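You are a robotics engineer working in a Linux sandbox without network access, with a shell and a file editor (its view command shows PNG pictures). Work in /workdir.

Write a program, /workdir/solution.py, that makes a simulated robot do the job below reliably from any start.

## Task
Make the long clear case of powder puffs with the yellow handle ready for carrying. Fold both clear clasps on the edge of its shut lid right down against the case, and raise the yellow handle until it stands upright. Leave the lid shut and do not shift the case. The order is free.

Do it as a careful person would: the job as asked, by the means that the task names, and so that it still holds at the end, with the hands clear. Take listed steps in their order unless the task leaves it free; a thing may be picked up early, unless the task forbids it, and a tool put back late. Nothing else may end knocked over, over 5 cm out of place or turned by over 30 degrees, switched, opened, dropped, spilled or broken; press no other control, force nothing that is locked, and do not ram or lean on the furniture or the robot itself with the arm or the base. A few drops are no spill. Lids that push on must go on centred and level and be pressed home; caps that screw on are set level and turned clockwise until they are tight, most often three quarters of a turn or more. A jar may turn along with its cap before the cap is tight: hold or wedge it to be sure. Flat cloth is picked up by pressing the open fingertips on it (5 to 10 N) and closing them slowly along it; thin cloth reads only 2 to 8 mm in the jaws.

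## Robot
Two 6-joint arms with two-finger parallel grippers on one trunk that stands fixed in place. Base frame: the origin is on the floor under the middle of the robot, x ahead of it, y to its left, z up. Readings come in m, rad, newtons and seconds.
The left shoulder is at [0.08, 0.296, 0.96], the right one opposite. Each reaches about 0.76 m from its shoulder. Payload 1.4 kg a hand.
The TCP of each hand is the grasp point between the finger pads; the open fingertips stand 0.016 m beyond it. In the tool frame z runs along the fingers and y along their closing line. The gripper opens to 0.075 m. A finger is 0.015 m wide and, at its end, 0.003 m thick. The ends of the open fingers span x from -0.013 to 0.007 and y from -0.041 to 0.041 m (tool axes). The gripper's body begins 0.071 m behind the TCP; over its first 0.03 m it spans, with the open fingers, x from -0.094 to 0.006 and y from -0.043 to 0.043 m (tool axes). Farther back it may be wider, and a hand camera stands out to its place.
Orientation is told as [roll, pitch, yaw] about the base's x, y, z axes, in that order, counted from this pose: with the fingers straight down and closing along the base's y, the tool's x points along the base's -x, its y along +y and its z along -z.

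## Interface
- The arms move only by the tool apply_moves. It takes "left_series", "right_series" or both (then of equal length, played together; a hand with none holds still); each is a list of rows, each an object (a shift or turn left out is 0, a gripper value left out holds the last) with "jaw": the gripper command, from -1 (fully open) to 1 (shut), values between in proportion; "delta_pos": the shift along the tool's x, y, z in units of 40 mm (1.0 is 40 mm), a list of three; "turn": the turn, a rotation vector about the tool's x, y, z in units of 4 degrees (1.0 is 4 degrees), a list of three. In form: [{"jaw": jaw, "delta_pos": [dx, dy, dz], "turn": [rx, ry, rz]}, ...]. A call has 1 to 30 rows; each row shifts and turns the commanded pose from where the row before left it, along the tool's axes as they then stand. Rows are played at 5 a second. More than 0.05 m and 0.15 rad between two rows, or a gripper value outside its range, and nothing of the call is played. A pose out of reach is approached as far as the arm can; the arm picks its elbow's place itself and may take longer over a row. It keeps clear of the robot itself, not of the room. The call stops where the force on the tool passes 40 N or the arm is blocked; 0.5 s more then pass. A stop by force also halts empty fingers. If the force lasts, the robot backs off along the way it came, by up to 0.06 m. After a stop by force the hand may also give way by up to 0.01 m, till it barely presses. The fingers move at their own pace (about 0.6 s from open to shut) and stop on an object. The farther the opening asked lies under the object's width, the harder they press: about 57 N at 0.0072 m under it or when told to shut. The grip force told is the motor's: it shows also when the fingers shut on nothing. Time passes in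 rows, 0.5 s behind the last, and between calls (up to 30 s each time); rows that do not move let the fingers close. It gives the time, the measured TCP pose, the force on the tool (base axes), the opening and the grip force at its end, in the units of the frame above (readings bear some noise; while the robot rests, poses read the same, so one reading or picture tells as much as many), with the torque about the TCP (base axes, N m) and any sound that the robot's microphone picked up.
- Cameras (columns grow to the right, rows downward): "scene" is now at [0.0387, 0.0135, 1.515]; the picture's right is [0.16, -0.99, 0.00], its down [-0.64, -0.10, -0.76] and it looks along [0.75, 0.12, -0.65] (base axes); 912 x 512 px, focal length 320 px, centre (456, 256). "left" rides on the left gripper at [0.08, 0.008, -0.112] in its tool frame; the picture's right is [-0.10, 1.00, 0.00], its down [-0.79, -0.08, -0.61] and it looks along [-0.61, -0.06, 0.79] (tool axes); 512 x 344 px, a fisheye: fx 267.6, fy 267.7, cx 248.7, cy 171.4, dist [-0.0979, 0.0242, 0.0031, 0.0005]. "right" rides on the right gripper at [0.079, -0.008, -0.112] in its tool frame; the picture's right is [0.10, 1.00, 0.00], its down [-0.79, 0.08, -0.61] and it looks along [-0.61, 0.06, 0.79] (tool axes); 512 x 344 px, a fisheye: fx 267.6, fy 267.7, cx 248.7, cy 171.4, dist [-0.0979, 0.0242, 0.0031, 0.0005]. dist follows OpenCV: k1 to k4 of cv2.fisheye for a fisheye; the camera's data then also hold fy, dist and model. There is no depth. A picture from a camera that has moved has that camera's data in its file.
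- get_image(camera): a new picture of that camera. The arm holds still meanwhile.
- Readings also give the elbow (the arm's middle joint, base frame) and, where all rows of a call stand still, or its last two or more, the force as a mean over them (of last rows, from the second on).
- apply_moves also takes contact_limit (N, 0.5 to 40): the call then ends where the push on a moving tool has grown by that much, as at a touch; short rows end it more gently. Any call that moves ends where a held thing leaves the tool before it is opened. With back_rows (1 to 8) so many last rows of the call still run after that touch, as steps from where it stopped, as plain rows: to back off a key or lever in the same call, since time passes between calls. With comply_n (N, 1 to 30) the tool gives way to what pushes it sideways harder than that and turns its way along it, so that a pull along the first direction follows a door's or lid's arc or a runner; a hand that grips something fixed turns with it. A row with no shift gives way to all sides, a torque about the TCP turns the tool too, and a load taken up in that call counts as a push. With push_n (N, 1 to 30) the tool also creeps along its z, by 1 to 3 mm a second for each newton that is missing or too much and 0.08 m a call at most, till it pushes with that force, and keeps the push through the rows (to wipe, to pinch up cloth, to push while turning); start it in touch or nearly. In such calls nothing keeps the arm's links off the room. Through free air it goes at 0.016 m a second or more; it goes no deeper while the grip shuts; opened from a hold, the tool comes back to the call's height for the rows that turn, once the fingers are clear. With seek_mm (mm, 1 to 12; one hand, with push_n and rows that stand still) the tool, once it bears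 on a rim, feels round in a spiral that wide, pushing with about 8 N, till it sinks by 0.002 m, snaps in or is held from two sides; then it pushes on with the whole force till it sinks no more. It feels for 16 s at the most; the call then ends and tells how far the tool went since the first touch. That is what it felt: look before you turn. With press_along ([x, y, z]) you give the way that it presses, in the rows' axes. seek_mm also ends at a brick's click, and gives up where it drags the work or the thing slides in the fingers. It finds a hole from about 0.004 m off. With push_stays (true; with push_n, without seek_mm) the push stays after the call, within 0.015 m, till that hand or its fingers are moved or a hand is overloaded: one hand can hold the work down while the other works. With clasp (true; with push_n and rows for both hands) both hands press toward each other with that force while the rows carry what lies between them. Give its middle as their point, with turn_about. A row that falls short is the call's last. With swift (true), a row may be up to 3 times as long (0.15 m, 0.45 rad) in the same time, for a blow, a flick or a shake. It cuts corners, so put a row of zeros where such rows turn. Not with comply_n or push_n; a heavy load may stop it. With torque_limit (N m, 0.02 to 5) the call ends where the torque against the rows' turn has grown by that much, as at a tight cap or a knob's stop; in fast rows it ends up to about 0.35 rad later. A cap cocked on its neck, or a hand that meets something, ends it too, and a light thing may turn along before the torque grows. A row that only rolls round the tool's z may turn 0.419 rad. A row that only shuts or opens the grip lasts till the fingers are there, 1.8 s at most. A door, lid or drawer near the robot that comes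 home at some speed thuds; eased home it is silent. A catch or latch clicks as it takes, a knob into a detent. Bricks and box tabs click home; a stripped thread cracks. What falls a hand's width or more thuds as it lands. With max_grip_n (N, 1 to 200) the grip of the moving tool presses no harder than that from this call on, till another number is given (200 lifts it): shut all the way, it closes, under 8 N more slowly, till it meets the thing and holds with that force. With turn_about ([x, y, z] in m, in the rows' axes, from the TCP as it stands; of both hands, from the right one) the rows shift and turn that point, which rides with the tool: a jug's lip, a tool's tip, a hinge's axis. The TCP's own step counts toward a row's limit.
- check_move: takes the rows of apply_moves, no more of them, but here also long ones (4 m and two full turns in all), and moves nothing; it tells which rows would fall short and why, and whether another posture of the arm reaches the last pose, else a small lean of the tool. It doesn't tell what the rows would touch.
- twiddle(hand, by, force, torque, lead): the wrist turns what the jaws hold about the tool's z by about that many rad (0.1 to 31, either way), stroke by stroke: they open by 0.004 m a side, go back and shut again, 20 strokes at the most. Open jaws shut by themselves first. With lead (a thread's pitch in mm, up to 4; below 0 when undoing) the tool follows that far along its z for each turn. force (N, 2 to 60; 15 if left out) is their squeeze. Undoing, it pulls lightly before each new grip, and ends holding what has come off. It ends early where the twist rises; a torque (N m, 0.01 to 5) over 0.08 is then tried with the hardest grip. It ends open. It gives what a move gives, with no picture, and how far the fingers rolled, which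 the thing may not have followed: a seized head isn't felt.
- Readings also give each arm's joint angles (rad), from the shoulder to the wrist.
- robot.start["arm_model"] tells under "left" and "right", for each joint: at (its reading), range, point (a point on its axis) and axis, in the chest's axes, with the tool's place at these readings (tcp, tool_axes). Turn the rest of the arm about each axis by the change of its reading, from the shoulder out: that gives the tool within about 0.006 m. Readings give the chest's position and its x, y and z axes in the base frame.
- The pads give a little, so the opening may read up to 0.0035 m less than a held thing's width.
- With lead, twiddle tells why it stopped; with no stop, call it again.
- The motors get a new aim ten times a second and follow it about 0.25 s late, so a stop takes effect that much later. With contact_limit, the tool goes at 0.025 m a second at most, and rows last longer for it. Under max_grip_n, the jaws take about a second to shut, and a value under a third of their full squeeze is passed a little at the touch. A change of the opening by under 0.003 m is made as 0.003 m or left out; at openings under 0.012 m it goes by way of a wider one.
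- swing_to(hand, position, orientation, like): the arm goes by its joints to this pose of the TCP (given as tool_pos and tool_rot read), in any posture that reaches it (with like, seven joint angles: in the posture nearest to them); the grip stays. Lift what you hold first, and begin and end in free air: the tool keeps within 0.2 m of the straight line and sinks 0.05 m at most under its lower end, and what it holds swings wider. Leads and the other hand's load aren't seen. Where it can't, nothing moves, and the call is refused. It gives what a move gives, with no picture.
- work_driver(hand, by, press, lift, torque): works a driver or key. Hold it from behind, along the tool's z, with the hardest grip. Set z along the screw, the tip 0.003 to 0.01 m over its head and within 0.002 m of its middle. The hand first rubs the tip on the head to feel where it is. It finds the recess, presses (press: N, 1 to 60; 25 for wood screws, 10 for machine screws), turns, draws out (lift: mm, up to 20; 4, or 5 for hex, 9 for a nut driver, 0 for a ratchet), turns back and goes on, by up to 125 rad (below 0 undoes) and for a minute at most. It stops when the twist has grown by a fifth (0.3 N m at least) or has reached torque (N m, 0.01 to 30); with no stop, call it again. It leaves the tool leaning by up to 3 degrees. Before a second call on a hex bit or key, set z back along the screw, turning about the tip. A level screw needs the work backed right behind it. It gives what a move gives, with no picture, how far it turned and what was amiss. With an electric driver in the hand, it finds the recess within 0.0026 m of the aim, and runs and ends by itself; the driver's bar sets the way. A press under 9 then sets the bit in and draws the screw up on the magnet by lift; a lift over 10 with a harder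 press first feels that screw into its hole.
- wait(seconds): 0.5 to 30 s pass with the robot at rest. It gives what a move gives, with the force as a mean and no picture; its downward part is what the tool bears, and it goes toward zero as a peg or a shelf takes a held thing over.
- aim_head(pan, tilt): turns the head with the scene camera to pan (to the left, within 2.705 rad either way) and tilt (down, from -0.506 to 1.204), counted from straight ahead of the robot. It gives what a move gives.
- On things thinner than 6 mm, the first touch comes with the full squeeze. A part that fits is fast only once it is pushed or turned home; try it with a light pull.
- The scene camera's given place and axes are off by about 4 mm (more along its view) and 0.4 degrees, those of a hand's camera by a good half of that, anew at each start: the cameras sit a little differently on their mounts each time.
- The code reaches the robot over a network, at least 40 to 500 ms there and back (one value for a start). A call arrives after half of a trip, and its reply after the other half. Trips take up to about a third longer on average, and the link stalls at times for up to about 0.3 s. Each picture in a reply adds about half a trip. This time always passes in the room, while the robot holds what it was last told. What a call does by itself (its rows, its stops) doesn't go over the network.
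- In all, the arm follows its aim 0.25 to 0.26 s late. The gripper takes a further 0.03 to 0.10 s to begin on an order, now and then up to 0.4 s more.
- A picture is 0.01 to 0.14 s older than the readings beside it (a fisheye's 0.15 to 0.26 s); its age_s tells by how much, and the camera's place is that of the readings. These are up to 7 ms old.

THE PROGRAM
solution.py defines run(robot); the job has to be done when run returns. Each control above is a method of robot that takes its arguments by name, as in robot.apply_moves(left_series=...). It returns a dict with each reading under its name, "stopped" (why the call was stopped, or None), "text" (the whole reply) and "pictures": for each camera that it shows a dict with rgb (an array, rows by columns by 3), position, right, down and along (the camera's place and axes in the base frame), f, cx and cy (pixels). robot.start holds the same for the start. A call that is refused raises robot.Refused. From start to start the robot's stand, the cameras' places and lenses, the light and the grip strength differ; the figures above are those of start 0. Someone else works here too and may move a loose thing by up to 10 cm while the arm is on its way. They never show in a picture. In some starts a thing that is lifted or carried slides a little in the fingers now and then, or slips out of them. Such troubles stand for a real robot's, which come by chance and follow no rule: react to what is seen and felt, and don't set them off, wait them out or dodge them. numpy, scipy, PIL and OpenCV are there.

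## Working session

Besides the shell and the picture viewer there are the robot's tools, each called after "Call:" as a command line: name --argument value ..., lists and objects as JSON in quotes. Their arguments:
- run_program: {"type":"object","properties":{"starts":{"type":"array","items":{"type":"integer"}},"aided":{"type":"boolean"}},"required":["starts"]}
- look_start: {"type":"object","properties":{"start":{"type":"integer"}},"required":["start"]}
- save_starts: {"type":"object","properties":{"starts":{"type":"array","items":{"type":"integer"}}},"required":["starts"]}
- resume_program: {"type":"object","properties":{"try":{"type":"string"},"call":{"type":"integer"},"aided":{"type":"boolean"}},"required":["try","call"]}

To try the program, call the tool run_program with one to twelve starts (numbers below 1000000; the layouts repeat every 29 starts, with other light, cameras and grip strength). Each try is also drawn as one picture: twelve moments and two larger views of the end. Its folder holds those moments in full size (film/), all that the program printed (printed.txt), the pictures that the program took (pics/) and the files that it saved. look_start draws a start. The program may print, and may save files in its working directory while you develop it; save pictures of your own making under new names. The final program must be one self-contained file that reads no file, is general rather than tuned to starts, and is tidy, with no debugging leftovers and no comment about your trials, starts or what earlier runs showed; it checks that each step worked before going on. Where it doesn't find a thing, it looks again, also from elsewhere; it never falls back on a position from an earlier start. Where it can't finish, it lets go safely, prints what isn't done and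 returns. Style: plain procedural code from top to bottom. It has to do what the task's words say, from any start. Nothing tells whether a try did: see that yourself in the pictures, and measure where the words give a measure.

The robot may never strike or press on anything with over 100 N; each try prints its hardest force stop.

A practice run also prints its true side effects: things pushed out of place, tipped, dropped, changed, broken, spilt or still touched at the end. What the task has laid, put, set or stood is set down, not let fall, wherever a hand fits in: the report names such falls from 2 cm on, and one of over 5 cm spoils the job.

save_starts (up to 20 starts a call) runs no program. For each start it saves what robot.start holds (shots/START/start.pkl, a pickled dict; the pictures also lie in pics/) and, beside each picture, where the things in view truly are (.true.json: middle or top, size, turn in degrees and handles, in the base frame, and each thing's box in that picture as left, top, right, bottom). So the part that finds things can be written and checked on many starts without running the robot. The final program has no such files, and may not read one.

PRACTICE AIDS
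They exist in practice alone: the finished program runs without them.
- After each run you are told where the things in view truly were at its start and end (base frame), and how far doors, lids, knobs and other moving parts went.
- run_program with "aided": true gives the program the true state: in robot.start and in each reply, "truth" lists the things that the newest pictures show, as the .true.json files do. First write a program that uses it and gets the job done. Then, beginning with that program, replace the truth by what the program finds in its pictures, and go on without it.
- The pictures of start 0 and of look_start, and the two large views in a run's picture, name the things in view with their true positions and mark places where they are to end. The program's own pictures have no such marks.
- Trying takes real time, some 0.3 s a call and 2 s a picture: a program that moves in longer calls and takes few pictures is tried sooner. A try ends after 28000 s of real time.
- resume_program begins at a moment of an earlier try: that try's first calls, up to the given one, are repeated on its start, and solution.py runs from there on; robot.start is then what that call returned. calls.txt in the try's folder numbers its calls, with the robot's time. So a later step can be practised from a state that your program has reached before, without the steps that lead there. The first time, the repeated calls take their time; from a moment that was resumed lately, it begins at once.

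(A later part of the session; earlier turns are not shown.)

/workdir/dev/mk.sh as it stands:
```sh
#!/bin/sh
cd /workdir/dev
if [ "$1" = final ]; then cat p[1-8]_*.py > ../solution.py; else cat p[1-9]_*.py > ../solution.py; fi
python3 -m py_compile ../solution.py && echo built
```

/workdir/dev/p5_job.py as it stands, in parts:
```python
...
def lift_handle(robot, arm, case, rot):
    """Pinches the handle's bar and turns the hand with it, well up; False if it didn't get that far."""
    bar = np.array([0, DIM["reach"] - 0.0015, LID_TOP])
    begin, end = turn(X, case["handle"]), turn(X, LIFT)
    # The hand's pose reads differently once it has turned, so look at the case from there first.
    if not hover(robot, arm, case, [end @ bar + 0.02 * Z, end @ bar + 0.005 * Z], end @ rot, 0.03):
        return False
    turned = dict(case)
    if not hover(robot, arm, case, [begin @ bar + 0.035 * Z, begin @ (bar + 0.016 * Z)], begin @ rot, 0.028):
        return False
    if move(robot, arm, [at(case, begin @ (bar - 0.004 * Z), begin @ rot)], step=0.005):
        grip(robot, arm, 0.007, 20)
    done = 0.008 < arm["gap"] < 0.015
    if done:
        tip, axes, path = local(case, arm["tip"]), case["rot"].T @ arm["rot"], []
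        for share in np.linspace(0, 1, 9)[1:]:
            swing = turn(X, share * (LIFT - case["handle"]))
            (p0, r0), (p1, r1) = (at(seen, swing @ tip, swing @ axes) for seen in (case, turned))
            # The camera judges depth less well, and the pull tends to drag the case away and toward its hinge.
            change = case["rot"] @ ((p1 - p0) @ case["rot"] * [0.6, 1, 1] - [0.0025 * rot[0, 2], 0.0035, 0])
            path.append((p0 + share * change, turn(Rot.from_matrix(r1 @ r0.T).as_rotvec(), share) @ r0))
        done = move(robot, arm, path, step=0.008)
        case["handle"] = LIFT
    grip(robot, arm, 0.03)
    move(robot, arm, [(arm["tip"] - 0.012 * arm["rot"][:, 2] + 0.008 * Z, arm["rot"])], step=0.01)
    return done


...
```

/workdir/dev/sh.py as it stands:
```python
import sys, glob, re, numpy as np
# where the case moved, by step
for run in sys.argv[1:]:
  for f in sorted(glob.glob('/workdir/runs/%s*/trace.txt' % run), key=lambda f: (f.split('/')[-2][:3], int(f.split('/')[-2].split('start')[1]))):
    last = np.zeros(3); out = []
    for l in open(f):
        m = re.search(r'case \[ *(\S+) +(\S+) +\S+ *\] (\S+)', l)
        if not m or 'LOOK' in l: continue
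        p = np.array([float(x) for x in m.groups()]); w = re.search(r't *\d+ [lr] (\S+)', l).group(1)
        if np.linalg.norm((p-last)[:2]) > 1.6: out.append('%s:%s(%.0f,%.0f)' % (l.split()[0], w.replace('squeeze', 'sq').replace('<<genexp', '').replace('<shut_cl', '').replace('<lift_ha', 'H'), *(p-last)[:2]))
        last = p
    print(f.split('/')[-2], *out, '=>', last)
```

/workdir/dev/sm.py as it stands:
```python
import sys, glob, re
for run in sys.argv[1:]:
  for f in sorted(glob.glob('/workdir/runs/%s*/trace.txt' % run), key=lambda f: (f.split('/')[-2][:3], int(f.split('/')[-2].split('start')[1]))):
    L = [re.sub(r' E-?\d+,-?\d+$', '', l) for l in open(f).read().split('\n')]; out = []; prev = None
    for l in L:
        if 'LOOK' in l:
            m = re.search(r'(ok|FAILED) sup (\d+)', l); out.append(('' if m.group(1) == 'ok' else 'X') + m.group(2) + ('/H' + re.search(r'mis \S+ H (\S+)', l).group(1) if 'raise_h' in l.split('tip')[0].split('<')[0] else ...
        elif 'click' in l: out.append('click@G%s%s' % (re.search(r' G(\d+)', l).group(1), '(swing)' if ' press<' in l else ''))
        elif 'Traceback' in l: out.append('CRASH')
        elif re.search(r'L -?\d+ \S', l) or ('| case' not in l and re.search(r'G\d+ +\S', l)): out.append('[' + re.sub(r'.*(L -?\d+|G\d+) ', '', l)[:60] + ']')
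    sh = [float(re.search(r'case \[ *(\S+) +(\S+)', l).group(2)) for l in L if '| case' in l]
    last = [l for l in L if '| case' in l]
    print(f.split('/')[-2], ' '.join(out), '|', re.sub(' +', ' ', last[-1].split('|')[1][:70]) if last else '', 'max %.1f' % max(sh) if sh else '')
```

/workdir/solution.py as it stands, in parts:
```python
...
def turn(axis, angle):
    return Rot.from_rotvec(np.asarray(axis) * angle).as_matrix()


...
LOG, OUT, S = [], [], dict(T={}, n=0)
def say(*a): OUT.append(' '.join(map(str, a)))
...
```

Call:
run_program --starts '[30,31,32,33,34,35,36,37,38,39,51,63]' --aided true

```text
start 30: the program ran to its end; ended at 159 s after 87 calls; force stops 0; side effects: none; picture: runs/031_start30/film.png
truly, at the start (base frame, m): left clasp middle [0.42, 0.029, 0.817], turned to 74.8 degrees (shut 0.0, open 100.0); carry handle middle [0.537, 0.042, 0.829], turned to -0.0 degrees (shut 0.0, open 90.0); stained powder puff middle [0.425, 0.101, 0.779]; puff case lid middle [0.516, 0.021, 0.822], turned to -0.0 degrees (shut 0.0, open 184.0); powder puff middle [0.433, 0.093, 0.778]; powder puff middle [0.443, 0.09, 0.779]; powder puff middle [0.449, 0.085, 0.78]; powder puff middle [0.475, 0.051, 0.777]; powder puff middle [0.49, 0.036, 0.777]; powder puff middle [0.457, 0.068, 0.777]; powder puff middle [0.472, 0.061, 0.78]; powder puff middle [0.508, 0.021, 0.777]; powder puff middle [0.466, 0.066, 0.776]; powder puff middle [0.49, 0.048, 0.778]; powder puff middle [0.519, 0.009, 0.775]; powder puff middle [0.508, 0.033, 0.779]
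truly, at the end (base frame, m): left clasp middle [0.428, 0.033, 0.807], turned to -0.0 degrees (shut 0.0, open 100.0); right clasp middle [0.533, -0.071, 0.807], turned to -0.0 degrees (shut 0.0, open 100.0); carry handle middle [0.52, 0.021, 0.858], turned to 90.5 degrees (shut 0.0, open 90.0); powder compact lid middle [0.208, 0.579, 0.799], turned to 110.0 degrees (shut 0.0, open 125.0); powder compact middle [0.162, 0.545, 0.756], turned -53.0 degrees; stained powder puff middle [0.428, 0.101, 0.779]; powder puff middle [0.436, 0.092, 0.778]; powder puff middle [0.446, 0.09, 0.779]; powder puff middle [0.452, 0.084, 0.78]; powder puff middle [0.46, 0.068, 0.777]; swatch tile middle [0.042, 0.622, 0.753], turned -41.0 degrees; powder puff middle [0.469, 0.066, 0.776]; powder puff middle [0.476, 0.061, 0.78]; powder puff middle [0.478, 0.05, 0.777]; locking flap middle [0.693, 0.385, 0.893], turned to -0.0 degrees (shut 0.0, open 100.0)
truly, parts that move: left clasp turns from 0 (shut) to 100 (open) degrees: 74.8 at the start, -0 to 74.8 on the way, -0 at the end; carry handle turns from 0 (shut) to 90 (open) degrees: -0 at the start, -0 to 90.5 on the way, 90.5 at the end; puff case lid turns from 0 (shut) to 184 (open) degrees: -0 at the start, -0 to 0.1 on the way, -0 at the end; powder compact lid turns from 0 (shut) to 125 (open) degrees: 110 at the start, 110 to 110 on the way, 110 at the end; right clasp turns from 0 (shut) to 100 (open) degrees: 74.8 at the start, -0 to 74.8 on the way, -0 at the end; locking flap turns from 0 (shut) to 100 (open) degrees: -0 at the start, -0 to -0 on the way, -0 at the end
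Both clasps clicked shut and the handle stands upright.

start 31: the program ran to its end; ended at 131 s after 69 calls; force stops 0; side effects: none; picture: runs/031_start31/film.png
truly, at the start (base frame, m): left clasp middle [0.455, 0.065, 0.817], turned to 74.8 degrees (shut 0.0, open 100.0); carry handle middle [0.572, 0.077, 0.829], turned to -0.0 degrees (shut 0.0, open 90.0); stained powder puff middle [0.46, 0.136, 0.779]; powder puff middle [0.468, 0.128, 0.778]; powder puff middle [0.478, 0.125, 0.779]; powder puff middle [0.484, 0.12, 0.78]; powder puff middle [0.492, 0.104, 0.777]; powder puff middle [0.501, 0.101, 0.776]; powder puff middle [0.508, 0.096, 0.78]; powder puff middle [0.51, 0.086, 0.777]; puff case lid middle [0.552, 0.057, 0.822], turned to -0.0 degrees (shut 0.0, open 184.0); powder puff middle [0.525, 0.084, 0.778]; powder puff middle [0.525, 0.071, 0.777]; powder puff middle [0.543, 0.068, 0.779]; powder puff middle [0.543, 0.057, 0.777]; puff case middle [0.55, 0.055, 0.779], turned -45.0 degrees
truly, at the end (base frame, m): left clasp middle [0.461, 0.073, 0.807], turned to -0.0 degrees (shut 0.0, open 100.0); right clasp middle [0.566, -0.032, 0.807], turned to -0.0 degrees (shut 0.0, open 100.0); carry handle middle [0.554, 0.061, 0.858], turned to 87.4 degrees (shut 0.0, open 90.0); powder compact lid middle [0.243, 0.614, 0.799], turned to 110.0 degrees (shut 0.0, open 125.0); powder compact middle [0.198, 0.58, 0.756], turned -53.0 degrees; stained powder puff middle [0.462, 0.14, 0.779]; powder puff middle [0.47, 0.132, 0.778]; powder puff middle [0.48, 0.129, 0.779]; powder puff middle [0.486, 0.124, 0.78]; powder puff middle [0.494, 0.108, 0.777]; swatch tile middle [0.078, 0.658, 0.753], turned -41.0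 degrees; powder puff middle [0.503, 0.105, 0.776]; powder puff middle [0.509, 0.1, 0.78]; powder puff middle [0.512, 0.09, 0.777]
truly, parts that move: left clasp turns from 0 (shut) to 100 (open) degrees: 74.8 at the start, -0 to 74.8 on the way, -0 at the end; carry handle turns from 0 (shut) to 90 (open) degrees: -0 at the start, -0 to 87.4 on the way, 87.4 at the end; puff case lid turns from 0 (shut) to 184 (open) degrees: -0 at the start, -0 to -0 on the way, -0 at the end; powder compact lid turns from 0 (shut) to 125 (open) degrees: 110 at the start, 110 to 110 on the way, 110 at the end; right clasp turns from 0 (shut) to 100 (open) degrees: 74.8 at the start, -0 to 74.8 on the way, -0 at the end
Both clasps clicked shut and the handle stands upright.

start 32: the program ran to its end; ended at 136 s after 67 calls; force stops 0; side effects: none; picture: runs/031_start32/film.png
truly, at the start (base frame, m): carry handle middle [0.572, 0.148, 0.829], turned to -0.0 degrees (shut 0.0, open 90.0); stained powder puff middle [0.46, 0.207, 0.779]; powder puff middle [0.469, 0.198, 0.778]; powder puff middle [0.478, 0.196, 0.779]; powder puff middle [0.484, 0.191, 0.78]; powder puff middle [0.492, 0.174, 0.777]; powder puff middle [0.501, 0.172, 0.776]; powder puff middle [0.508, 0.167, 0.78]; powder puff middle [0.51, 0.157, 0.777]; puff case lid middle [0.552, 0.127, 0.822], turned to -0.0 degrees (shut 0.0, open 184.0); powder puff middle [0.525, 0.154, 0.778]; powder puff middle [0.525, 0.142, 0.777]; powder puff middle [0.543, 0.139, 0.779]; powder puff middle [0.543, 0.127, 0.777]; puff case middle [0.55, 0.125, 0.779], turned -45.0 degrees; powder puff middle [0.554, 0.115, 0.775]
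truly, at the end (base frame, m): left clasp middle [0.462, 0.141, 0.807], turned to -0.0 degrees (shut 0.0, open 100.0); right clasp middle [0.567, 0.037, 0.807], turned to -0.0 degrees (shut 0.0, open 100.0); carry handle middle [0.555, 0.129, 0.858], turned to 88.7 degrees (shut 0.0, open 90.0); stained powder puff middle [0.462, 0.208, 0.779]; powder puff middle [0.471, 0.2, 0.778]; powder puff middle [0.48, 0.198, 0.779]; powder puff middle [0.486, 0.192, 0.78]; powder puff middle [0.495, 0.176, 0.777]; powder compact lid middle [0.243, 0.685, 0.799], turned to 110.0 degrees (shut 0.0, open 125.0); powder compact middle [0.198, 0.651, 0.756], turned -53.0 degrees; powder puff middle [0.504, 0.174, 0.776]; powder puff middle [0.51, 0.168, 0.78]; powder puff middle [0.513, 0.158, 0.777]; powder puff middle [0.528, 0.156, 0.778]; powder puff middle [0.528, 0.144, 0.777]; puff case lid middle [0.554, 0.129, 0.822], turned to -0.0 degrees (shut 0.0, open 184.0)
truly, parts that move: carry handle turns from 0 (shut) to 90 (open) degrees: -0 at the start, -0 to 88.7 on the way, 88.7 at the end; puff case lid turns from 0 (shut) to 184 (open) degrees: -0 at the start, -0 to 0.1 on the way, -0 at the end; powder compact lid turns from 0 (shut) to 125 (open) degrees: 110 at the start, 110 to 110 on the way, 110 at the end; left clasp turns from 0 (shut) to 100 (open) degrees: 74.8 at the start, -0 to 74.8 on the way, -0 at the end; right clasp turns from 0 (shut) to 100 (open) degrees: 74.8 at the start, -0 to 74.8 on the way, -0 at the end
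Both clasps clicked shut and the handle stands upright.

start 33: the program ran to its end; ended at 141 s after 76 calls; force stops 0; side effects: none; picture: runs/031_start33/film.png
truly, at the start (base frame, m): left clasp middle [0.42, 0.029, 0.817], turned to 74.8 degrees (shut 0.0, open 100.0); right clasp middle [0.524, -0.075, 0.817], turned to 74.8 degrees (shut 0.0, open 100.0); carry handle middle [0.537, 0.042, 0.829], turned to -0.0 degrees (shut 0.0, open 90.0); stained powder puff middle [0.425, 0.101, 0.779]; powder puff middle [0.433, 0.093, 0.778]; powder puff middle [0.443, 0.09, 0.779]; powder puff middle [0.449, 0.085, 0.78]; powder puff middle [0.457, 0.068, 0.777]; powder puff middle [0.466, 0.066, 0.776]; powder puff middle [0.472, 0.061, 0.78]; powder puff middle [0.475, 0.051, 0.777]; powder puff middle [0.49, 0.048, 0.778]; puff case lid middle [0.516, 0.021, 0.822], turned to -0.0 degrees (shut 0.0, open 184.0); powder puff middle [0.49, 0.036, 0.777]; powder puff middle [0.508, 0.033, 0.779]; powder puff middle [0.508, 0.021, 0.777]
truly, at the end (base frame, m): left clasp middle [0.429, 0.029, 0.807], turned to -0.0 degrees (shut 0.0, open 100.0); right clasp middle [0.539, -0.071, 0.807], turned to -0.0 degrees (shut 0.0, open 100.0); carry handle middle [0.522, 0.021, 0.858], turned to 89.9 degrees (shut 0.0, open 90.0); powder compact lid middle [0.208, 0.579, 0.799], turned to 110.0 degrees (shut 0.0, open 125.0); powder compact middle [0.162, 0.545, 0.756], turned -53.0 degrees; stained powder puff middle [0.426, 0.095, 0.779]; powder puff middle [0.435, 0.088, 0.778]; powder puff middle [0.444, 0.086, 0.779]; powder puff middle [0.451, 0.081, 0.78]; swatch tile middle [0.042, 0.622, 0.753], turned -41.0 degrees;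 powder puff middle [0.46, 0.065, 0.777]; powder puff middle [0.469, 0.063, 0.776]; powder puff middle [0.476, 0.058, 0.78]; locking flap middle [0.693, 0.385, 0.893], turned to -0.0 degrees (shut 0.0, open 100.0); powder puff middle [0.479, 0.048, 0.777]
truly, parts that move: left clasp turns from 0 (shut) to 100 (open) degrees: 74.8 at the start, -0 to 74.8 on the way, -0 at the end; right clasp turns from 0 (shut) to 100 (open) degrees: 74.8 at the start, -0 to 74.8 on the way, -0 at the end; carry handle turns from 0 (shut) to 90 (open) degrees: -0 at the start, -0 to 89.9 on the way, 89.9 at the end; puff case lid turns from 0 (shut) to 184 (open) degrees: -0 at the start, -0 to -0 on the way, -0 at the end; powder compact lid turns from 0 (shut) to 125 (open) degrees: 110 at the start, 110 to 110 on the way, 110 at the end; locking flap turns from 0 (shut) to 100 (open) degrees: -0 at the start, -0 to -0 on the way, -0 at the end
Both clasps clicked shut and the handle stands upright.

start 34: the program ran to its end; ended at 127 s after 71 calls; force stops 0; side effects: none; picture: runs/031_start34/film.png
truly, at the start (base frame, m): left clasp middle [0.317, -0.326, 0.817], turned to 74.8 degrees (shut 0.0, open 100.0); right clasp middle [0.317, -0.474, 0.817], turned to 74.8 degrees (shut 0.0, open 100.0); carry handle middle [0.409, -0.4, 0.829], turned to -0.0 degrees (shut 0.0, open 90.0); puff case lid middle [0.38, -0.4, 0.822], turned to -0.0 degrees (shut 0.0, open 184.0); stained powder puff middle [0.372, -0.279, 0.779]; powder puff middle [0.372, -0.291, 0.778]; powder puff middle [0.377, -0.299, 0.779]; powder puff middle [0.377, -0.308, 0.78]; powder puff middle [0.371, -0.325, 0.777]; powder puff middle [0.377, -0.341, 0.78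]; powder puff middle [0.376, -0.333, 0.776]; powder puff middle [0.372, -0.35, 0.777]; powder puff middle [0.372, -0.371, 0.777]; powder puff middle [0.38, -0.363, 0.778]; powder puff middle [0.382, -0.386, 0.779]; powder puff middle [0.374, -0.394, 0.777]
truly, at the end (base frame, m): left clasp middle [0.328, -0.328, 0.807], turned to -0.0 degrees (shut 0.0, open 100.0); right clasp middle [0.329, -0.476, 0.807], turned to -0.0 degrees (shut 0.0, open 100.0); carry handle middle [0.385, -0.402, 0.858], turned to 88.0 degrees (shut 0.0, open 90.0); puff case lid middle [0.384, -0.402, 0.822], turned to -0.0 degrees (shut 0.0, open 184.0); powder puff middle [0.376, -0.373, 0.777]; powder puff middle [0.376, -0.352, 0.777]; powder puff middle [0.381, -0.343, 0.78]; powder puff middle [0.378, -0.396, 0.777]; powder puff middle [0.386, -0.388, 0.779]; powder puff middle [0.384, -0.364, 0.778]; powder puff middle [0.375, -0.327, 0.777]; powder puff middle [0.38, -0.423, 0.778]; powder puff middle [0.38, -0.335, 0.776]; powder puff middle [0.375, -0.432, 0.777]; powder puff middle [0.378, -0.413, 0.775]; powder puff middle [0.381, -0.309, 0.78]
truly, parts that move: left clasp turns from 0 (shut) to 100 (open) degrees: 74.8 at the start, -0 to 74.8 on the way, -0 at the end; right clasp turns from 0 (shut) to 100 (open) degrees: 74.8 at the start, -0 to 74.8 on the way, -0 at the end; carry handle turns from 0 (shut) to 90 (open) degrees: -0 at the start, -0 to 88 on the way, 88 at the end; puff case lid turns from 0 (shut) to 184 (open) degrees: -0 at the start, -0 to -0 on the way, -0 at the end
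Both clasps clicked shut and the handle stands upright.

start 35: the program ran to its end; ended at 126 s after 64 calls; force stops 0; side effects: none; picture: runs/031_start35/film.png
truly, at the start (base frame, m): carry handle middle [0.572, 0.148, 0.829], turned to -0.0 degrees (shut 0.0, open 90.0); stained powder puff middle [0.46, 0.207, 0.779]; powder puff middle [0.469, 0.198, 0.778]; powder puff middle [0.478, 0.196, 0.779]; powder puff middle [0.484, 0.191, 0.78]; powder puff middle [0.492, 0.174, 0.777]; powder puff middle [0.508, 0.167, 0.78]; powder puff middle [0.51, 0.157, 0.777]; puff case lid middle [0.552, 0.127, 0.822], turned to -0.0 degrees (shut 0.0, open 184.0); powder puff middle [0.525, 0.154, 0.778]; powder puff middle [0.525, 0.142, 0.777]; powder puff middle [0.543, 0.139, 0.779]; powder puff middle [0.543, 0.127, 0.777]; puff case middle [0.55, 0.125, 0.779], turned -45.0 degrees; powder puff middle [0.554, 0.115, 0.775]; powder puff middle [0.562, 0.109, 0.778]
truly, at the end (base frame, m): left clasp middle [0.462, 0.141, 0.807], turned to -0.0 degrees (shut 0.0, open 100.0); right clasp middle [0.568, 0.038, 0.807], turned to -0.0 degrees (shut 0.0, open 100.0); carry handle middle [0.554, 0.13, 0.858], turned to 91.0 degrees (shut 0.0, open 90.0); stained powder puff middle [0.461, 0.208, 0.779]; powder puff middle [0.469, 0.201, 0.778]; powder puff middle [0.479, 0.198, 0.779]; powder puff middle [0.485, 0.193, 0.78]; powder compact lid middle [0.243, 0.685, 0.799], turned to 110.0 degrees (shut 0.0, open 125.0); powder puff middle [0.494, 0.177, 0.777]; powder compact middle [0.198, 0.651, 0.756], turned -53.0 degrees; powder puff middle [0.503, 0.174, 0.776]; powder puff middle [0.51, 0.169, 0.78]; powder puff middle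 [0.512, 0.159, 0.777]; powder puff middle [0.527, 0.156, 0.778]; powder puff middle [0.527, 0.145, 0.777]; puff case lid middle [0.554, 0.13, 0.822], turned to -0.0 degrees (shut 0.0, open 184.0)
truly, parts that move: carry handle turns from 0 (shut) to 90 (open) degrees: -0 at the start, -0 to 91 on the way, 91 at the end; puff case lid turns from 0 (shut) to 184 (open) degrees: -0 at the start, -0 to 0.1 on the way, -0 at the end; powder compact lid turns from 0 (shut) to 125 (open) degrees: 110 at the start, 110 to 110 on the way, 110 at the end; left clasp turns from 0 (shut) to 100 (open) degrees: 74.8 at the start, -0 to 74.8 on the way, -0 at the end; right clasp turns from 0 (shut) to 100 (open) degrees: 74.8 at the start, 0 to 74.8 on the way, -0 at the end
Both clasps clicked shut and the handle stands upright.

start 36: the program ran to its end; ended at 139 s after 68 calls; force stops 0; side effects: none; picture: runs/031_start36/film.png
truly, at the start (base frame, m): left clasp middle [0.42, 0.029, 0.817], turned to 74.8 degrees (shut 0.0, open 100.0); carry handle middle [0.537, 0.042, 0.829], turned to -0.0 degrees (shut 0.0, open 90.0); stained powder puff middle [0.425, 0.101, 0.779]; powder puff middle [0.433, 0.092, 0.778]; powder puff middle [0.443, 0.09, 0.779]; powder puff middle [0.449, 0.084, 0.78]; powder puff middle [0.457, 0.068, 0.777]; powder puff middle [0.472, 0.061, 0.78]; powder puff middle [0.475, 0.051, 0.777]; puff case lid middle [0.516, 0.021, 0.822], turned to -0.0 degrees (shut 0.0, open 184.0); powder puff middle [0.49, 0.048, 0.778]; powder puff middle [0.49, 0.036, 0.777]; powder puff middle [0.508, 0.032, 0.779]; powder puff middle [0.508, 0.021, 0.777]; puff case middle [0.514, 0.019, 0.779], turned -45.0 degrees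; powder puff middle [0.519, 0.008, 0.775]
truly, at the end (base frame, m): left clasp middle [0.425, 0.037, 0.807], turned to -0.0 degrees (shut 0.0, open 100.0); right clasp middle [0.531, -0.066, 0.807], turned to -0.0 degrees (shut 0.0, open 100.0); carry handle middle [0.517, 0.026, 0.858], turned to 89.3 degrees (shut 0.0, open 90.0); powder compact lid middle [0.208, 0.579, 0.799], turned to 110.0 degrees (shut 0.0, open 125.0); stained powder puff middle [0.424, 0.104, 0.779]; powder puff middle [0.433, 0.096, 0.778]; powder puff middle [0.442, 0.093, 0.779]; powder puff middle [0.449, 0.088, 0.78]; powder puff middle [0.457, 0.072, 0.777]; powder puff middle [0.466, 0.07, 0.776]; powder puff middle [0.472, 0.065, 0.78]; locking flap middle [0.693, 0.385, 0.893], turned to -0.0 degrees (shut 0.0, open 100.0); powder puff middle [0.475, 0.054, 0.777]
truly, parts that move: left clasp turns from 0 (shut) to 100 (open) degrees: 74.8 at the start, -0 to 74.8 on the way, -0 at the end; carry handle turns from 0 (shut) to 90 (open) degrees: -0 at the start, -0 to 89.3 on the way, 89.3 at the end; puff case lid turns from 0 (shut) to 184 (open) degrees: -0 at the start, -0 to -0 on the way, -0 at the end; powder compact lid turns from 0 (shut) to 125 (open) degrees: 110 at the start, 110 to 110 on the way, 110 at the end; right clasp turns from 0 (shut) to 100 (open) degrees: 74.8 at the start, -0 to 74.8 on the way, -0 at the end; locking flap turns from 0 (shut) to 100 (open) degrees: -0 at the start, -0 to -0 on the way, -0 at the end
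Both clasps clicked shut and the handle stands upright.

start 37: the program ran to its end; ended at 130 s after 67 calls; force stops 0; side effects: none; picture: runs/031_start37/film.png
truly, at the start (base frame, m): left clasp middle [0.455, 0.065, 0.817], turned to 74.8 degrees (shut 0.0, open 100.0); right clasp middle [0.56, -0.04, 0.817], turned to 74.8 degrees (shut 0.0, open 100.0); carry handle middle [0.572, 0.077, 0.829], turned to -0.0 degrees (shut 0.0, open 90.0); stained powder puff middle [0.46, 0.136, 0.779]; powder puff middle [0.469, 0.128, 0.778]; powder puff middle [0.478, 0.125, 0.779]; powder puff middle [0.484, 0.12, 0.78]; powder puff middle [0.492, 0.104, 0.777]; powder puff middle [0.501, 0.101, 0.776]; powder puff middle [0.508, 0.096, 0.78]; powder puff middle [0.51, 0.086, 0.777]; powder puff middle [0.525, 0.083, 0.778]; puff case lid middle [0.552, 0.057, 0.822], turned to -0.0 degrees (shut 0.0, open 184.0); powder puff middle [0.525, 0.071, 0.777]; powder puff middle [0.543, 0.068, 0.779]; powder puff middle [0.543, 0.056, 0.777]
truly, at the end (base frame, m): left clasp middle [0.464, 0.075, 0.807], turned to -0.0 degrees (shut 0.0, open 100.0); right clasp middle [0.569, -0.029, 0.807], turned to -0.0 degrees (shut 0.0, open 100.0); carry handle middle [0.556, 0.063, 0.858], turned to 89.8 degrees (shut 0.0, open 90.0); powder compact lid middle [0.243, 0.614, 0.799], turned to 110.0 degrees (shut 0.0, open 125.0); powder compact middle [0.198, 0.58, 0.756], turned -53.0 degrees; stained powder puff middle [0.465, 0.142, 0.779]; powder puff middle [0.473, 0.134, 0.778]; powder puff middle [0.482, 0.132, 0.779]; powder puff middle [0.488, 0.126, 0.78]; powder puff middle [0.497, 0.11, 0.777]; swatch tile middle [0.078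, 0.658, 0.753], turned -41.0 degrees; powder puff middle [0.506, 0.108, 0.776]; powder puff middle [0.512, 0.103, 0.78]; powder puff middle [0.515, 0.092, 0.777]
truly, parts that move: left clasp turns from 0 (shut) to 100 (open) degrees: 74.8 at the start, -0 to 74.8 on the way, -0 at the end; right clasp turns from 0 (shut) to 100 (open) degrees: 74.8 at the start, -0 to 74.8 on the way, -0 at the end; carry handle turns from 0 (shut) to 90 (open) degrees: -0 at the start, -0 to 89.8 on the way, 89.8 at the end; puff case lid turns from 0 (shut) to 184 (open) degrees: -0 at the start, -0 to 0.2 on the way, -0 at the end; powder compact lid turns from 0 (shut) to 125 (open) degrees: 110 at the start, 110 to 110 on the way, 110 at the end
Both clasps clicked shut and the handle stands upright.

start 38: the program ran to its end; ended at 132 s after 66 calls; force stops 0; side effects: none; picture: runs/031_start38/film.png
truly, at the start (base frame, m): carry handle middle [0.537, 0.042, 0.829], turned to -0.0 degrees (shut 0.0, open 90.0); stained powder puff middle [0.425, 0.101, 0.779]; powder puff middle [0.433, 0.093, 0.778]; powder puff middle [0.443, 0.09, 0.779]; powder puff middle [0.449, 0.085, 0.78]; powder puff middle [0.457, 0.068, 0.777]; powder puff middle [0.466, 0.066, 0.776]; powder puff middle [0.472, 0.061, 0.78]; powder puff middle [0.475, 0.051, 0.777]; powder puff middle [0.49, 0.048, 0.778]; puff case lid middle [0.516, 0.021, 0.822], turned to -0.0 degrees (shut 0.0, open 184.0); powder puff middle [0.49, 0.036, 0.777]; powder puff middle [0.508, 0.033, 0.779]; powder puff middle [0.508, 0.021, 0.777]; powder puff middle [0.531, -0.007, 0.777]; powder puff middle [0.519, 0.009, 0.775]
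truly, at the end (base frame, m): left clasp middle [0.425, 0.034, 0.807], turned to -0.0 degrees (shut 0.0, open 100.0); right clasp middle [0.531, -0.069, 0.807], turned to -0.0 degrees (shut 0.0, open 100.0); carry handle middle [0.517, 0.023, 0.858], turned to 90.2 degrees (shut 0.0, open 90.0); powder compact lid middle [0.208, 0.579, 0.799], turned to 110.0 degrees (shut 0.0, open 125.0); powder compact middle [0.162, 0.545, 0.756], turned -53.0 degrees; stained powder puff middle [0.424, 0.101, 0.779]; powder puff middle [0.433, 0.093, 0.778]; powder puff middle [0.442, 0.091, 0.779]; powder puff middle [0.449, 0.085, 0.78]; powder puff middle [0.457, 0.069, 0.777]; powder puff middle [0.466, 0.067, 0.776]; powder puff middle [0.472, 0.062, 0.78]; locking flap middle [0.693, 0.385, 0.893], turned to -0.0 degrees (shut 0.0, open 100.0); powder puff middle [0.475, 0.052, 0.777]
truly, parts that move: carry handle turns from 0 (shut) to 90 (open) degrees: -0 at the start, -0 to 90.2 on the way, 90.2 at the end; puff case lid turns from 0 (shut) to 184 (open) degrees: -0 at the start, -0 to -0 on the way, -0 at the end; powder compact lid turns from 0 (shut) to 125 (open) degrees: 110 at the start, 110 to 110 on the way, 110 at the end; left clasp turns from 0 (shut) to 100 (open) degrees: 74.8 at the start, -0 to 74.8 on the way, -0 at the end; right clasp turns from 0 (shut) to 100 (open) degrees: 74.8 at the start, -0 to 74.8 on the way, -0 at the end; locking flap turns from 0 (shut) to 100 (open) degrees: -0 at the start, -0 to -0 on the way, -0 at the end
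Both clasps clicked shut and the handle stands upright.

start 39: the program ran to its end; ended at 132 s after 71 calls; force stops 0; side effects: none; picture: runs/031_start39/film.png
truly, at the start (base frame, m): carry handle middle [0.572, 0.077, 0.829], turned to -0.0 degrees (shut 0.0, open 90.0); stained powder puff middle [0.46, 0.136, 0.779]; powder puff middle [0.468, 0.128, 0.778]; powder puff middle [0.478, 0.125, 0.779]; puff case lid middle [0.552, 0.057, 0.822], turned to -0.0 degrees (shut 0.0, open 184.0); powder puff middle [0.484, 0.12, 0.78]; powder puff middle [0.492, 0.104, 0.777]; powder puff middle [0.525, 0.071, 0.777]; powder puff middle [0.51, 0.086, 0.777]; powder puff middle [0.543, 0.057, 0.777]; powder puff middle [0.508, 0.096, 0.78]; powder puff middle [0.566, 0.028, 0.777]; powder puff middle [0.554, 0.044, 0.775]; powder puff middle [0.571, 0.022, 0.776]; powder puff middle [0.562, 0.038, 0.778]; powder puff middle [0.525, 0.084, 0.778]
truly, at the end (base frame, m): left clasp middle [0.46, 0.073, 0.807], turned to -0.0 degrees (shut 0.0, open 100.0); right clasp middle [0.567, -0.03, 0.807], turned to -0.0 degrees (shut 0.0, open 100.0); carry handle middle [0.553, 0.063, 0.858], turned to 87.9 degrees (shut 0.0, open 90.0); powder compact lid middle [0.243, 0.614, 0.799], turned to 110.0 degrees (shut 0.0, open 125.0); powder compact middle [0.198, 0.58, 0.756], turned -53.0 degrees; stained powder puff middle [0.46, 0.14, 0.779]; powder puff middle [0.468, 0.132, 0.778]; powder puff middle [0.478, 0.129, 0.779]; powder puff middle [0.484, 0.124, 0.78]; powder puff middle [0.492, 0.108, 0.777]; swatch tile middle [0.078, 0.658, 0.753], turned -41.0 degrees; powder puff middle [0.502, 0.106, 0.776]; powder puff middle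 [0.508, 0.101, 0.78]; powder puff middle [0.511, 0.09, 0.777]
truly, parts that move: carry handle turns from 0 (shut) to 90 (open) degrees: -0 at the start, -0 to 87.9 on the way, 87.9 at the end; puff case lid turns from 0 (shut) to 184 (open) degrees: -0 at the start, -0 to 0.1 on the way, -0 at the end; powder compact lid turns from 0 (shut) to 125 (open) degrees: 110 at the start, 110 to 110 on the way, 110 at the end; left clasp turns from 0 (shut) to 100 (open) degrees: 74.8 at the start, -0 to 74.8 on the way, -0 at the end; right clasp turns from 0 (shut) to 100 (open) degrees: 74.8 at the start, -0 to 74.8 on the way, -0 at the end
Both clasps clicked shut and the handle stands upright.

start 51: the program ran to its end; ended at 142 s after 68 calls; force stops 0; side effects: none; picture: runs/031_start51/film.png
truly, at the start (base frame, m): left clasp middle [0.384, 0.065, 0.817], turned to 74.8 degrees (shut 0.0, open 100.0); right clasp middle [0.489, -0.04, 0.817], turned to 74.8 degrees (shut 0.0, open 100.0); carry handle middle [0.501, 0.077, 0.829], turned to -0.0 degrees (shut 0.0, open 90.0); stained powder puff middle [0.39, 0.136, 0.779]; powder puff middle [0.398, 0.128, 0.778]; powder puff middle [0.407, 0.125, 0.779]; powder puff middle [0.414, 0.12, 0.78]; powder puff middle [0.421, 0.104, 0.777]; powder puff middle [0.431, 0.101, 0.776]; powder puff middle [0.437, 0.096, 0.78]; powder puff middle [0.44, 0.086, 0.777]; puff case lid middle [0.481, 0.057, 0.822], turned to -0.0 degrees (shut 0.0, open 184.0); powder puff middle [0.455, 0.083, 0.778]; powder puff middle [0.455, 0.071, 0.777]; powder puff middle [0.473, 0.068, 0.779]; powder puff middle [0.473, 0.056, 0.777]
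truly, at the end (base frame, m): left clasp middle [0.392, 0.07, 0.807], turned to -0.0 degrees (shut 0.0, open 100.0); right clasp middle [0.499, -0.033, 0.807], turned to -0.0 degrees (shut 0.0, open 100.0); carry handle middle [0.485, 0.059, 0.858], turned to 89.2 degrees (shut 0.0, open 90.0); stained powder puff middle [0.392, 0.137, 0.779]; powder puff middle [0.4, 0.129, 0.778]; powder puff middle [0.41, 0.126, 0.779]; powder puff middle [0.416, 0.121, 0.78]; powder puff middle [0.424, 0.105, 0.777]; powder puff middle [0.434, 0.103, 0.776]; powder puff middle [0.44, 0.098, 0.78]; powder puff middle [0.443, 0.088, 0.777]; powder puff middle [0.458, 0.085, 0.778]; locking flap middle [0.658, 0.42, 0.893], turned to -0.0 degrees (shut 0.0, open 100.0); powder puff middle [0.458, 0.073, 0.777]; puff case lid middle [0.485, 0.059, 0.822], turned to -0.0 degrees (shut 0.0, open 184.0); powder puff middle [0.475, 0.069, 0.779]
truly, parts that move: left clasp turns from 0 (shut) to 100 (open) degrees: 74.8 at the start, -0 to 74.8 on the way, -0 at the end; right clasp turns from 0 (shut) to 100 (open) degrees: 74.8 at the start, -0 to 74.8 on the way, -0 at the end; carry handle turns from 0 (shut) to 90 (open) degrees: -0 at the start, -0 to 89.2 on the way, 89.2 at the end; puff case lid turns from 0 (shut) to 184 (open) degrees: -0 at the start, -0 to -0 on the way, -0 at the end; powder compact lid turns from 0 (shut) to 125 (open) degrees: 110 at the start, 110 to 110 on the way, 110 at the end; locking flap turns from 0 (shut) to 100 (open) degrees: -0 at the start, -0 to -0 on the way, -0 at the end
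Both clasps clicked shut and the handle stands upright.

start 63: the program ran to its end; ended at 141 s after 71 calls; force stops 0; side effects: none; picture: runs/031_start63/film.png
truly, at the start (base frame, m): left clasp middle [0.317, -0.326, 0.817], turned to 74.8 degrees (shut 0.0, open 100.0); right clasp middle [0.317, -0.474, 0.817], turned to 74.8 degrees (shut 0.0, open 100.0); carry handle middle [0.409, -0.4, 0.829], turned to -0.0 degrees (shut 0.0, open 90.0); puff case lid middle [0.38, -0.4, 0.822], turned to -0.0 degrees (shut 0.0, open 184.0); powder puff middle [0.372, -0.35, 0.777]; powder puff middle [0.371, -0.325, 0.777]; powder puff middle [0.377, -0.341, 0.78]; powder puff middle [0.372, -0.371, 0.777]; powder puff middle [0.377, -0.308, 0.78]; powder puff middle [0.376, -0.333, 0.776]; powder puff middle [0.38, -0.363, 0.778]; powder puff middle [0.372, -0.291, 0.778]; powder puff middle [0.377, -0.299, 0.779]; powder puff middle [0.374, -0.394, 0.777]; powder puff middle [0.382, -0.386, 0.779]; stained powder puff middle [0.372, -0.279, 0.779]
truly, at the end (base frame, m): left clasp middle [0.326, -0.328, 0.807], turned to -0.0 degrees (shut 0.0, open 100.0); right clasp middle [0.327, -0.476, 0.807], turned to -0.0 degrees (shut 0.0, open 100.0); carry handle middle [0.382, -0.402, 0.858], turned to 91.8 degrees (shut 0.0, open 90.0); puff case lid middle [0.383, -0.402, 0.822], turned to -0.0 degrees (shut 0.0, open 184.0); powder puff middle [0.375, -0.372, 0.777]; powder puff middle [0.374, -0.352, 0.777]; powder puff middle [0.379, -0.343, 0.78]; powder puff middle [0.377, -0.396, 0.777]; powder puff middle [0.383, -0.364, 0.778]; powder puff middle [0.386, -0.388, 0.779]; powder puff middle [0.374, -0.326, 0.777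]; powder puff middle [0.378, -0.422, 0.778]; powder puff middle [0.376, -0.413, 0.775]; powder puff middle [0.379, -0.335, 0.776]; powder puff middle [0.373, -0.432, 0.777]; powder puff middle [0.38, -0.309, 0.78]
truly, parts that move: left clasp turns from 0 (shut) to 100 (open) degrees: 74.8 at the start, -0 to 74.8 on the way, -0 at the end; right clasp turns from 0 (shut) to 100 (open) degrees: 74.8 at the start, -0 to 74.8 on the way, -0 at the end; carry handle turns from 0 (shut) to 90 (open) degrees: -0 at the start, -0 to 91.8 on the way, 91.8 at the end; puff case lid turns from 0 (shut) to 184 (open) degrees: -0 at the start, -0 to -0 on the way, -0 at the end
Both clasps clicked shut and the handle stands upright.
```

```bash
cd /workdir/dev; python3 sm.py 031 | cut -c1-260; python3 sh.py 031; python3 lf.py 031 | tail -2
```

```text
031_start30 87 77 66 click@G44(swing) 48 49 click@G33(swing) 58 35 37 46 42 59 37 39 45 43 40/H55 44/H80 42/H86 40/H90 |  case [2.8 2.8 0. ] 0.4 H 90 C [-0. -0.] L -0 max 2.8
031_start31 93 82 70 click@G35(swing) 53 52 click@G36(swing) 40 34 38 32 35 34/H54 34/H86 34/H88 |  case [-1.4 2.8 0. ] 0.0 H 87 C [-0. -0.] L -0 max 2.8
031_start32 101 79 67 click@G45(swing) 54 53 click@G39(swing) 52 38 42 40 42 39/H56 40/H84 40/H89 |  case [0. 2.8 0. ] 0.4 H 89 C [-0. -0.] L -0 max 3.5
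031_start33 91 83 73 click@G45(swing) 51 52 click@G41(swing) 70 37 39 42 43 42/H55 44/H83 42/H85 43/H90 |  case [4.2 4.2 0. ] 2.8 H 90 C [-0. -0.] L -0 max 5.7
031_start34 92 60 56 click@G34(swing) 53 51 click@G33(swing) 50 43 38 47 46 43/H56 46/H88 |  case [2. 4. 0.] 0.6 H 88 C [-0. -0.] L -0 max 7.0
031_start35 94 83 73 click@G34(swing) 52 50 click@G36(swing) 44 40 40 37 40 38/H54 40/H90 |  case [-0.7 3.5 0. ] 0.8 H 91 C [-0. -0.] L -0 max 4.9
031_start36 92 77 68 click@G38(swing) 53 50 click@G37(swing) 46 40 40 34 36 35/H52 38/H86 35/H88 |  case [-2.8 4.2 0. ] 0.8 H 89 C [-0. -0.] L -0 max 4.9
031_start37 94 79 72 click@G37(swing) 53 51 click@G40(swing) 46 39 39 40 43 [stopped in row 2 (left hand): the held thing left the tool; ] 40/H55 42/H90 |  case [-1.4 7.1 0. ] 0.0 H 90 C [-0. -0.] L -0 max 8.5
031_start38 91 80 72 click@G40(swing) 52 51 click@G39(swing) 49 37 41 42 39 39/H53 40/H89 |  case [-0.7 2.1 0. ] 1.2 H 90 C [-0. -0.] L -0 max 4.2
031_start39 91 75 66 click@G36(swing) 50 48 click@G34(swing) 42 41 40 38 41 38/H54 38/H85 38/H88 |  case [-2.8 4.2 0. ] 1.2 H 88 C [-0. -0.] L -0 max 4.2
031_start51 92 84 72 click@G32(swing) 52 52 click@G33(swing) 48 41 39 38 43 42/H55 42/H84 41/H89 |  case [1.4 4.2 0. ] 1.2 H 89 C [-0. -0.] L -0 max 4.2
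031_start63 91 61 54 click@G35(swing) 55 53 click@G33(swing) 56 45 39 47 47 44/H58 48/H86 45/H92 |  case [2. 3. 0.] 0.6 H 92 C [-0. -0.] L -0 max 7.0
031_start30 => [2.8 2.8 0.4]
031_start31 56:moveH(-2,1) => [-1.4  2.8  0. ]
031_start32 => [0.  2.8 0.4]
031_start33 17:grip<sq(0,3) 57:gripH(1,2) 58:moveH(3,-2) => [4.2 4.2 2.8]
031_start34 19:move(-1,2) 62:moveH(2,-2) => [2.  4.  0.6]
031_start35 => [-0.7  3.5  0.8]
031_start36 54:gripH(1,2) 55:moveH(-4,-1) => [-2.8  4.2  0.8]
031_start37 29:move(-1,2) 57:gripH(1,1) 58:moveH(-3,-1) => [-1.4  7.1  0. ]
031_start38 55:moveH(-1,-2) => [-0.7  2.1  1.2]
031_start39 58:moveH(-4,1) => [-2.8  4.2  1.2]
031_start51 54:gripH(1,1) => [1.4 4.2 1.2]
031_start63 16:move(0,2) 34:move(0,2) 57:gripH(0,-2) 58:moveH(2,-2) => [2.  3.  0.6]
axis 0 fit shift = a*delta+b [-0.54 -1.07] sd shift 2.1 mean -0.3 need mean/sd -1.1 3.3
axis 1 fit shift = a*delta+b [-0.04 -1.13] sd shift 1.0 mean -0.9 need mean/sd -6.1 5.1
```

```bash
cd /workdir/dev; sed -i 's/\* \[0.6, 1, 1\] - \[0.0025 \* rot\[0, 2\], 0.0035, 0\]/* [0.8, 1, 1] - [0.0025 * rot[0, 2], 0.0035, 0]/' p5_job.py; grep -n "0.8, 1, 1" p5_job.py
cat > inject.txt <<'EOF'
# fault injection (dev only): the belief about the case jumps, as if someone had moved the case
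inner_hover, inner_survey = hover, survey
def jump(case, why):
    rnd = S.setdefault('rnd', np.random.default_rng(int(abs(S['r0']) * 1e6) % 1000))
    a, d = rnd.uniform(0, 2*np.pi), rnd.uniform(0.04, 0.1)
    yaw = np.radians(rnd.uniform(-15, 15))
    case['pos'] = case['pos'] + d*np.array([np.cos(a), np.sin(a), 0]); case['rot'] = turn(Z, yaw) @ case['rot']
    say('    JUMP', why, (d*np.array([np.cos(a), np.sin(a), 0])) @ case['rot'] * 1000, round(np.degrees(yaw)))
def logged_hover(robot, arm, case, *a, **kw):
    S['h'] = S.get('h', 0) + 1
    if S['h'] in (1, 3, 6): jump(case, 'hover%d' % S['h'])
    return inner_hover(robot, arm, case, *a, **kw)
def logged_survey(robot, arms, arm, case, *a, **kw):
    S['r0'] = robot.start['left_tool_pos'][0] + robot.start['pictures']['scene']['position'][1]
    S['s'] = S.get('s', 0) + 1
    if S['s'] in (1, 4): jump(case, 'survey%d' % S['s'])
    return inner_survey(robot, arms, arm, case, *a, **kw)
hover, survey = logged_hover, logged_survey
EOF
./mk.sh; cat inject.txt >> ../solution.py; python3 -m py_compile ../solution.py && echo ok
```

```text
166:            change = case["rot"] @ ((p1 - p0) @ case["rot"] * [0.8, 1, 1] - [0.0025 * rot[0, 2], 0.0035, 0])
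built
ok
```

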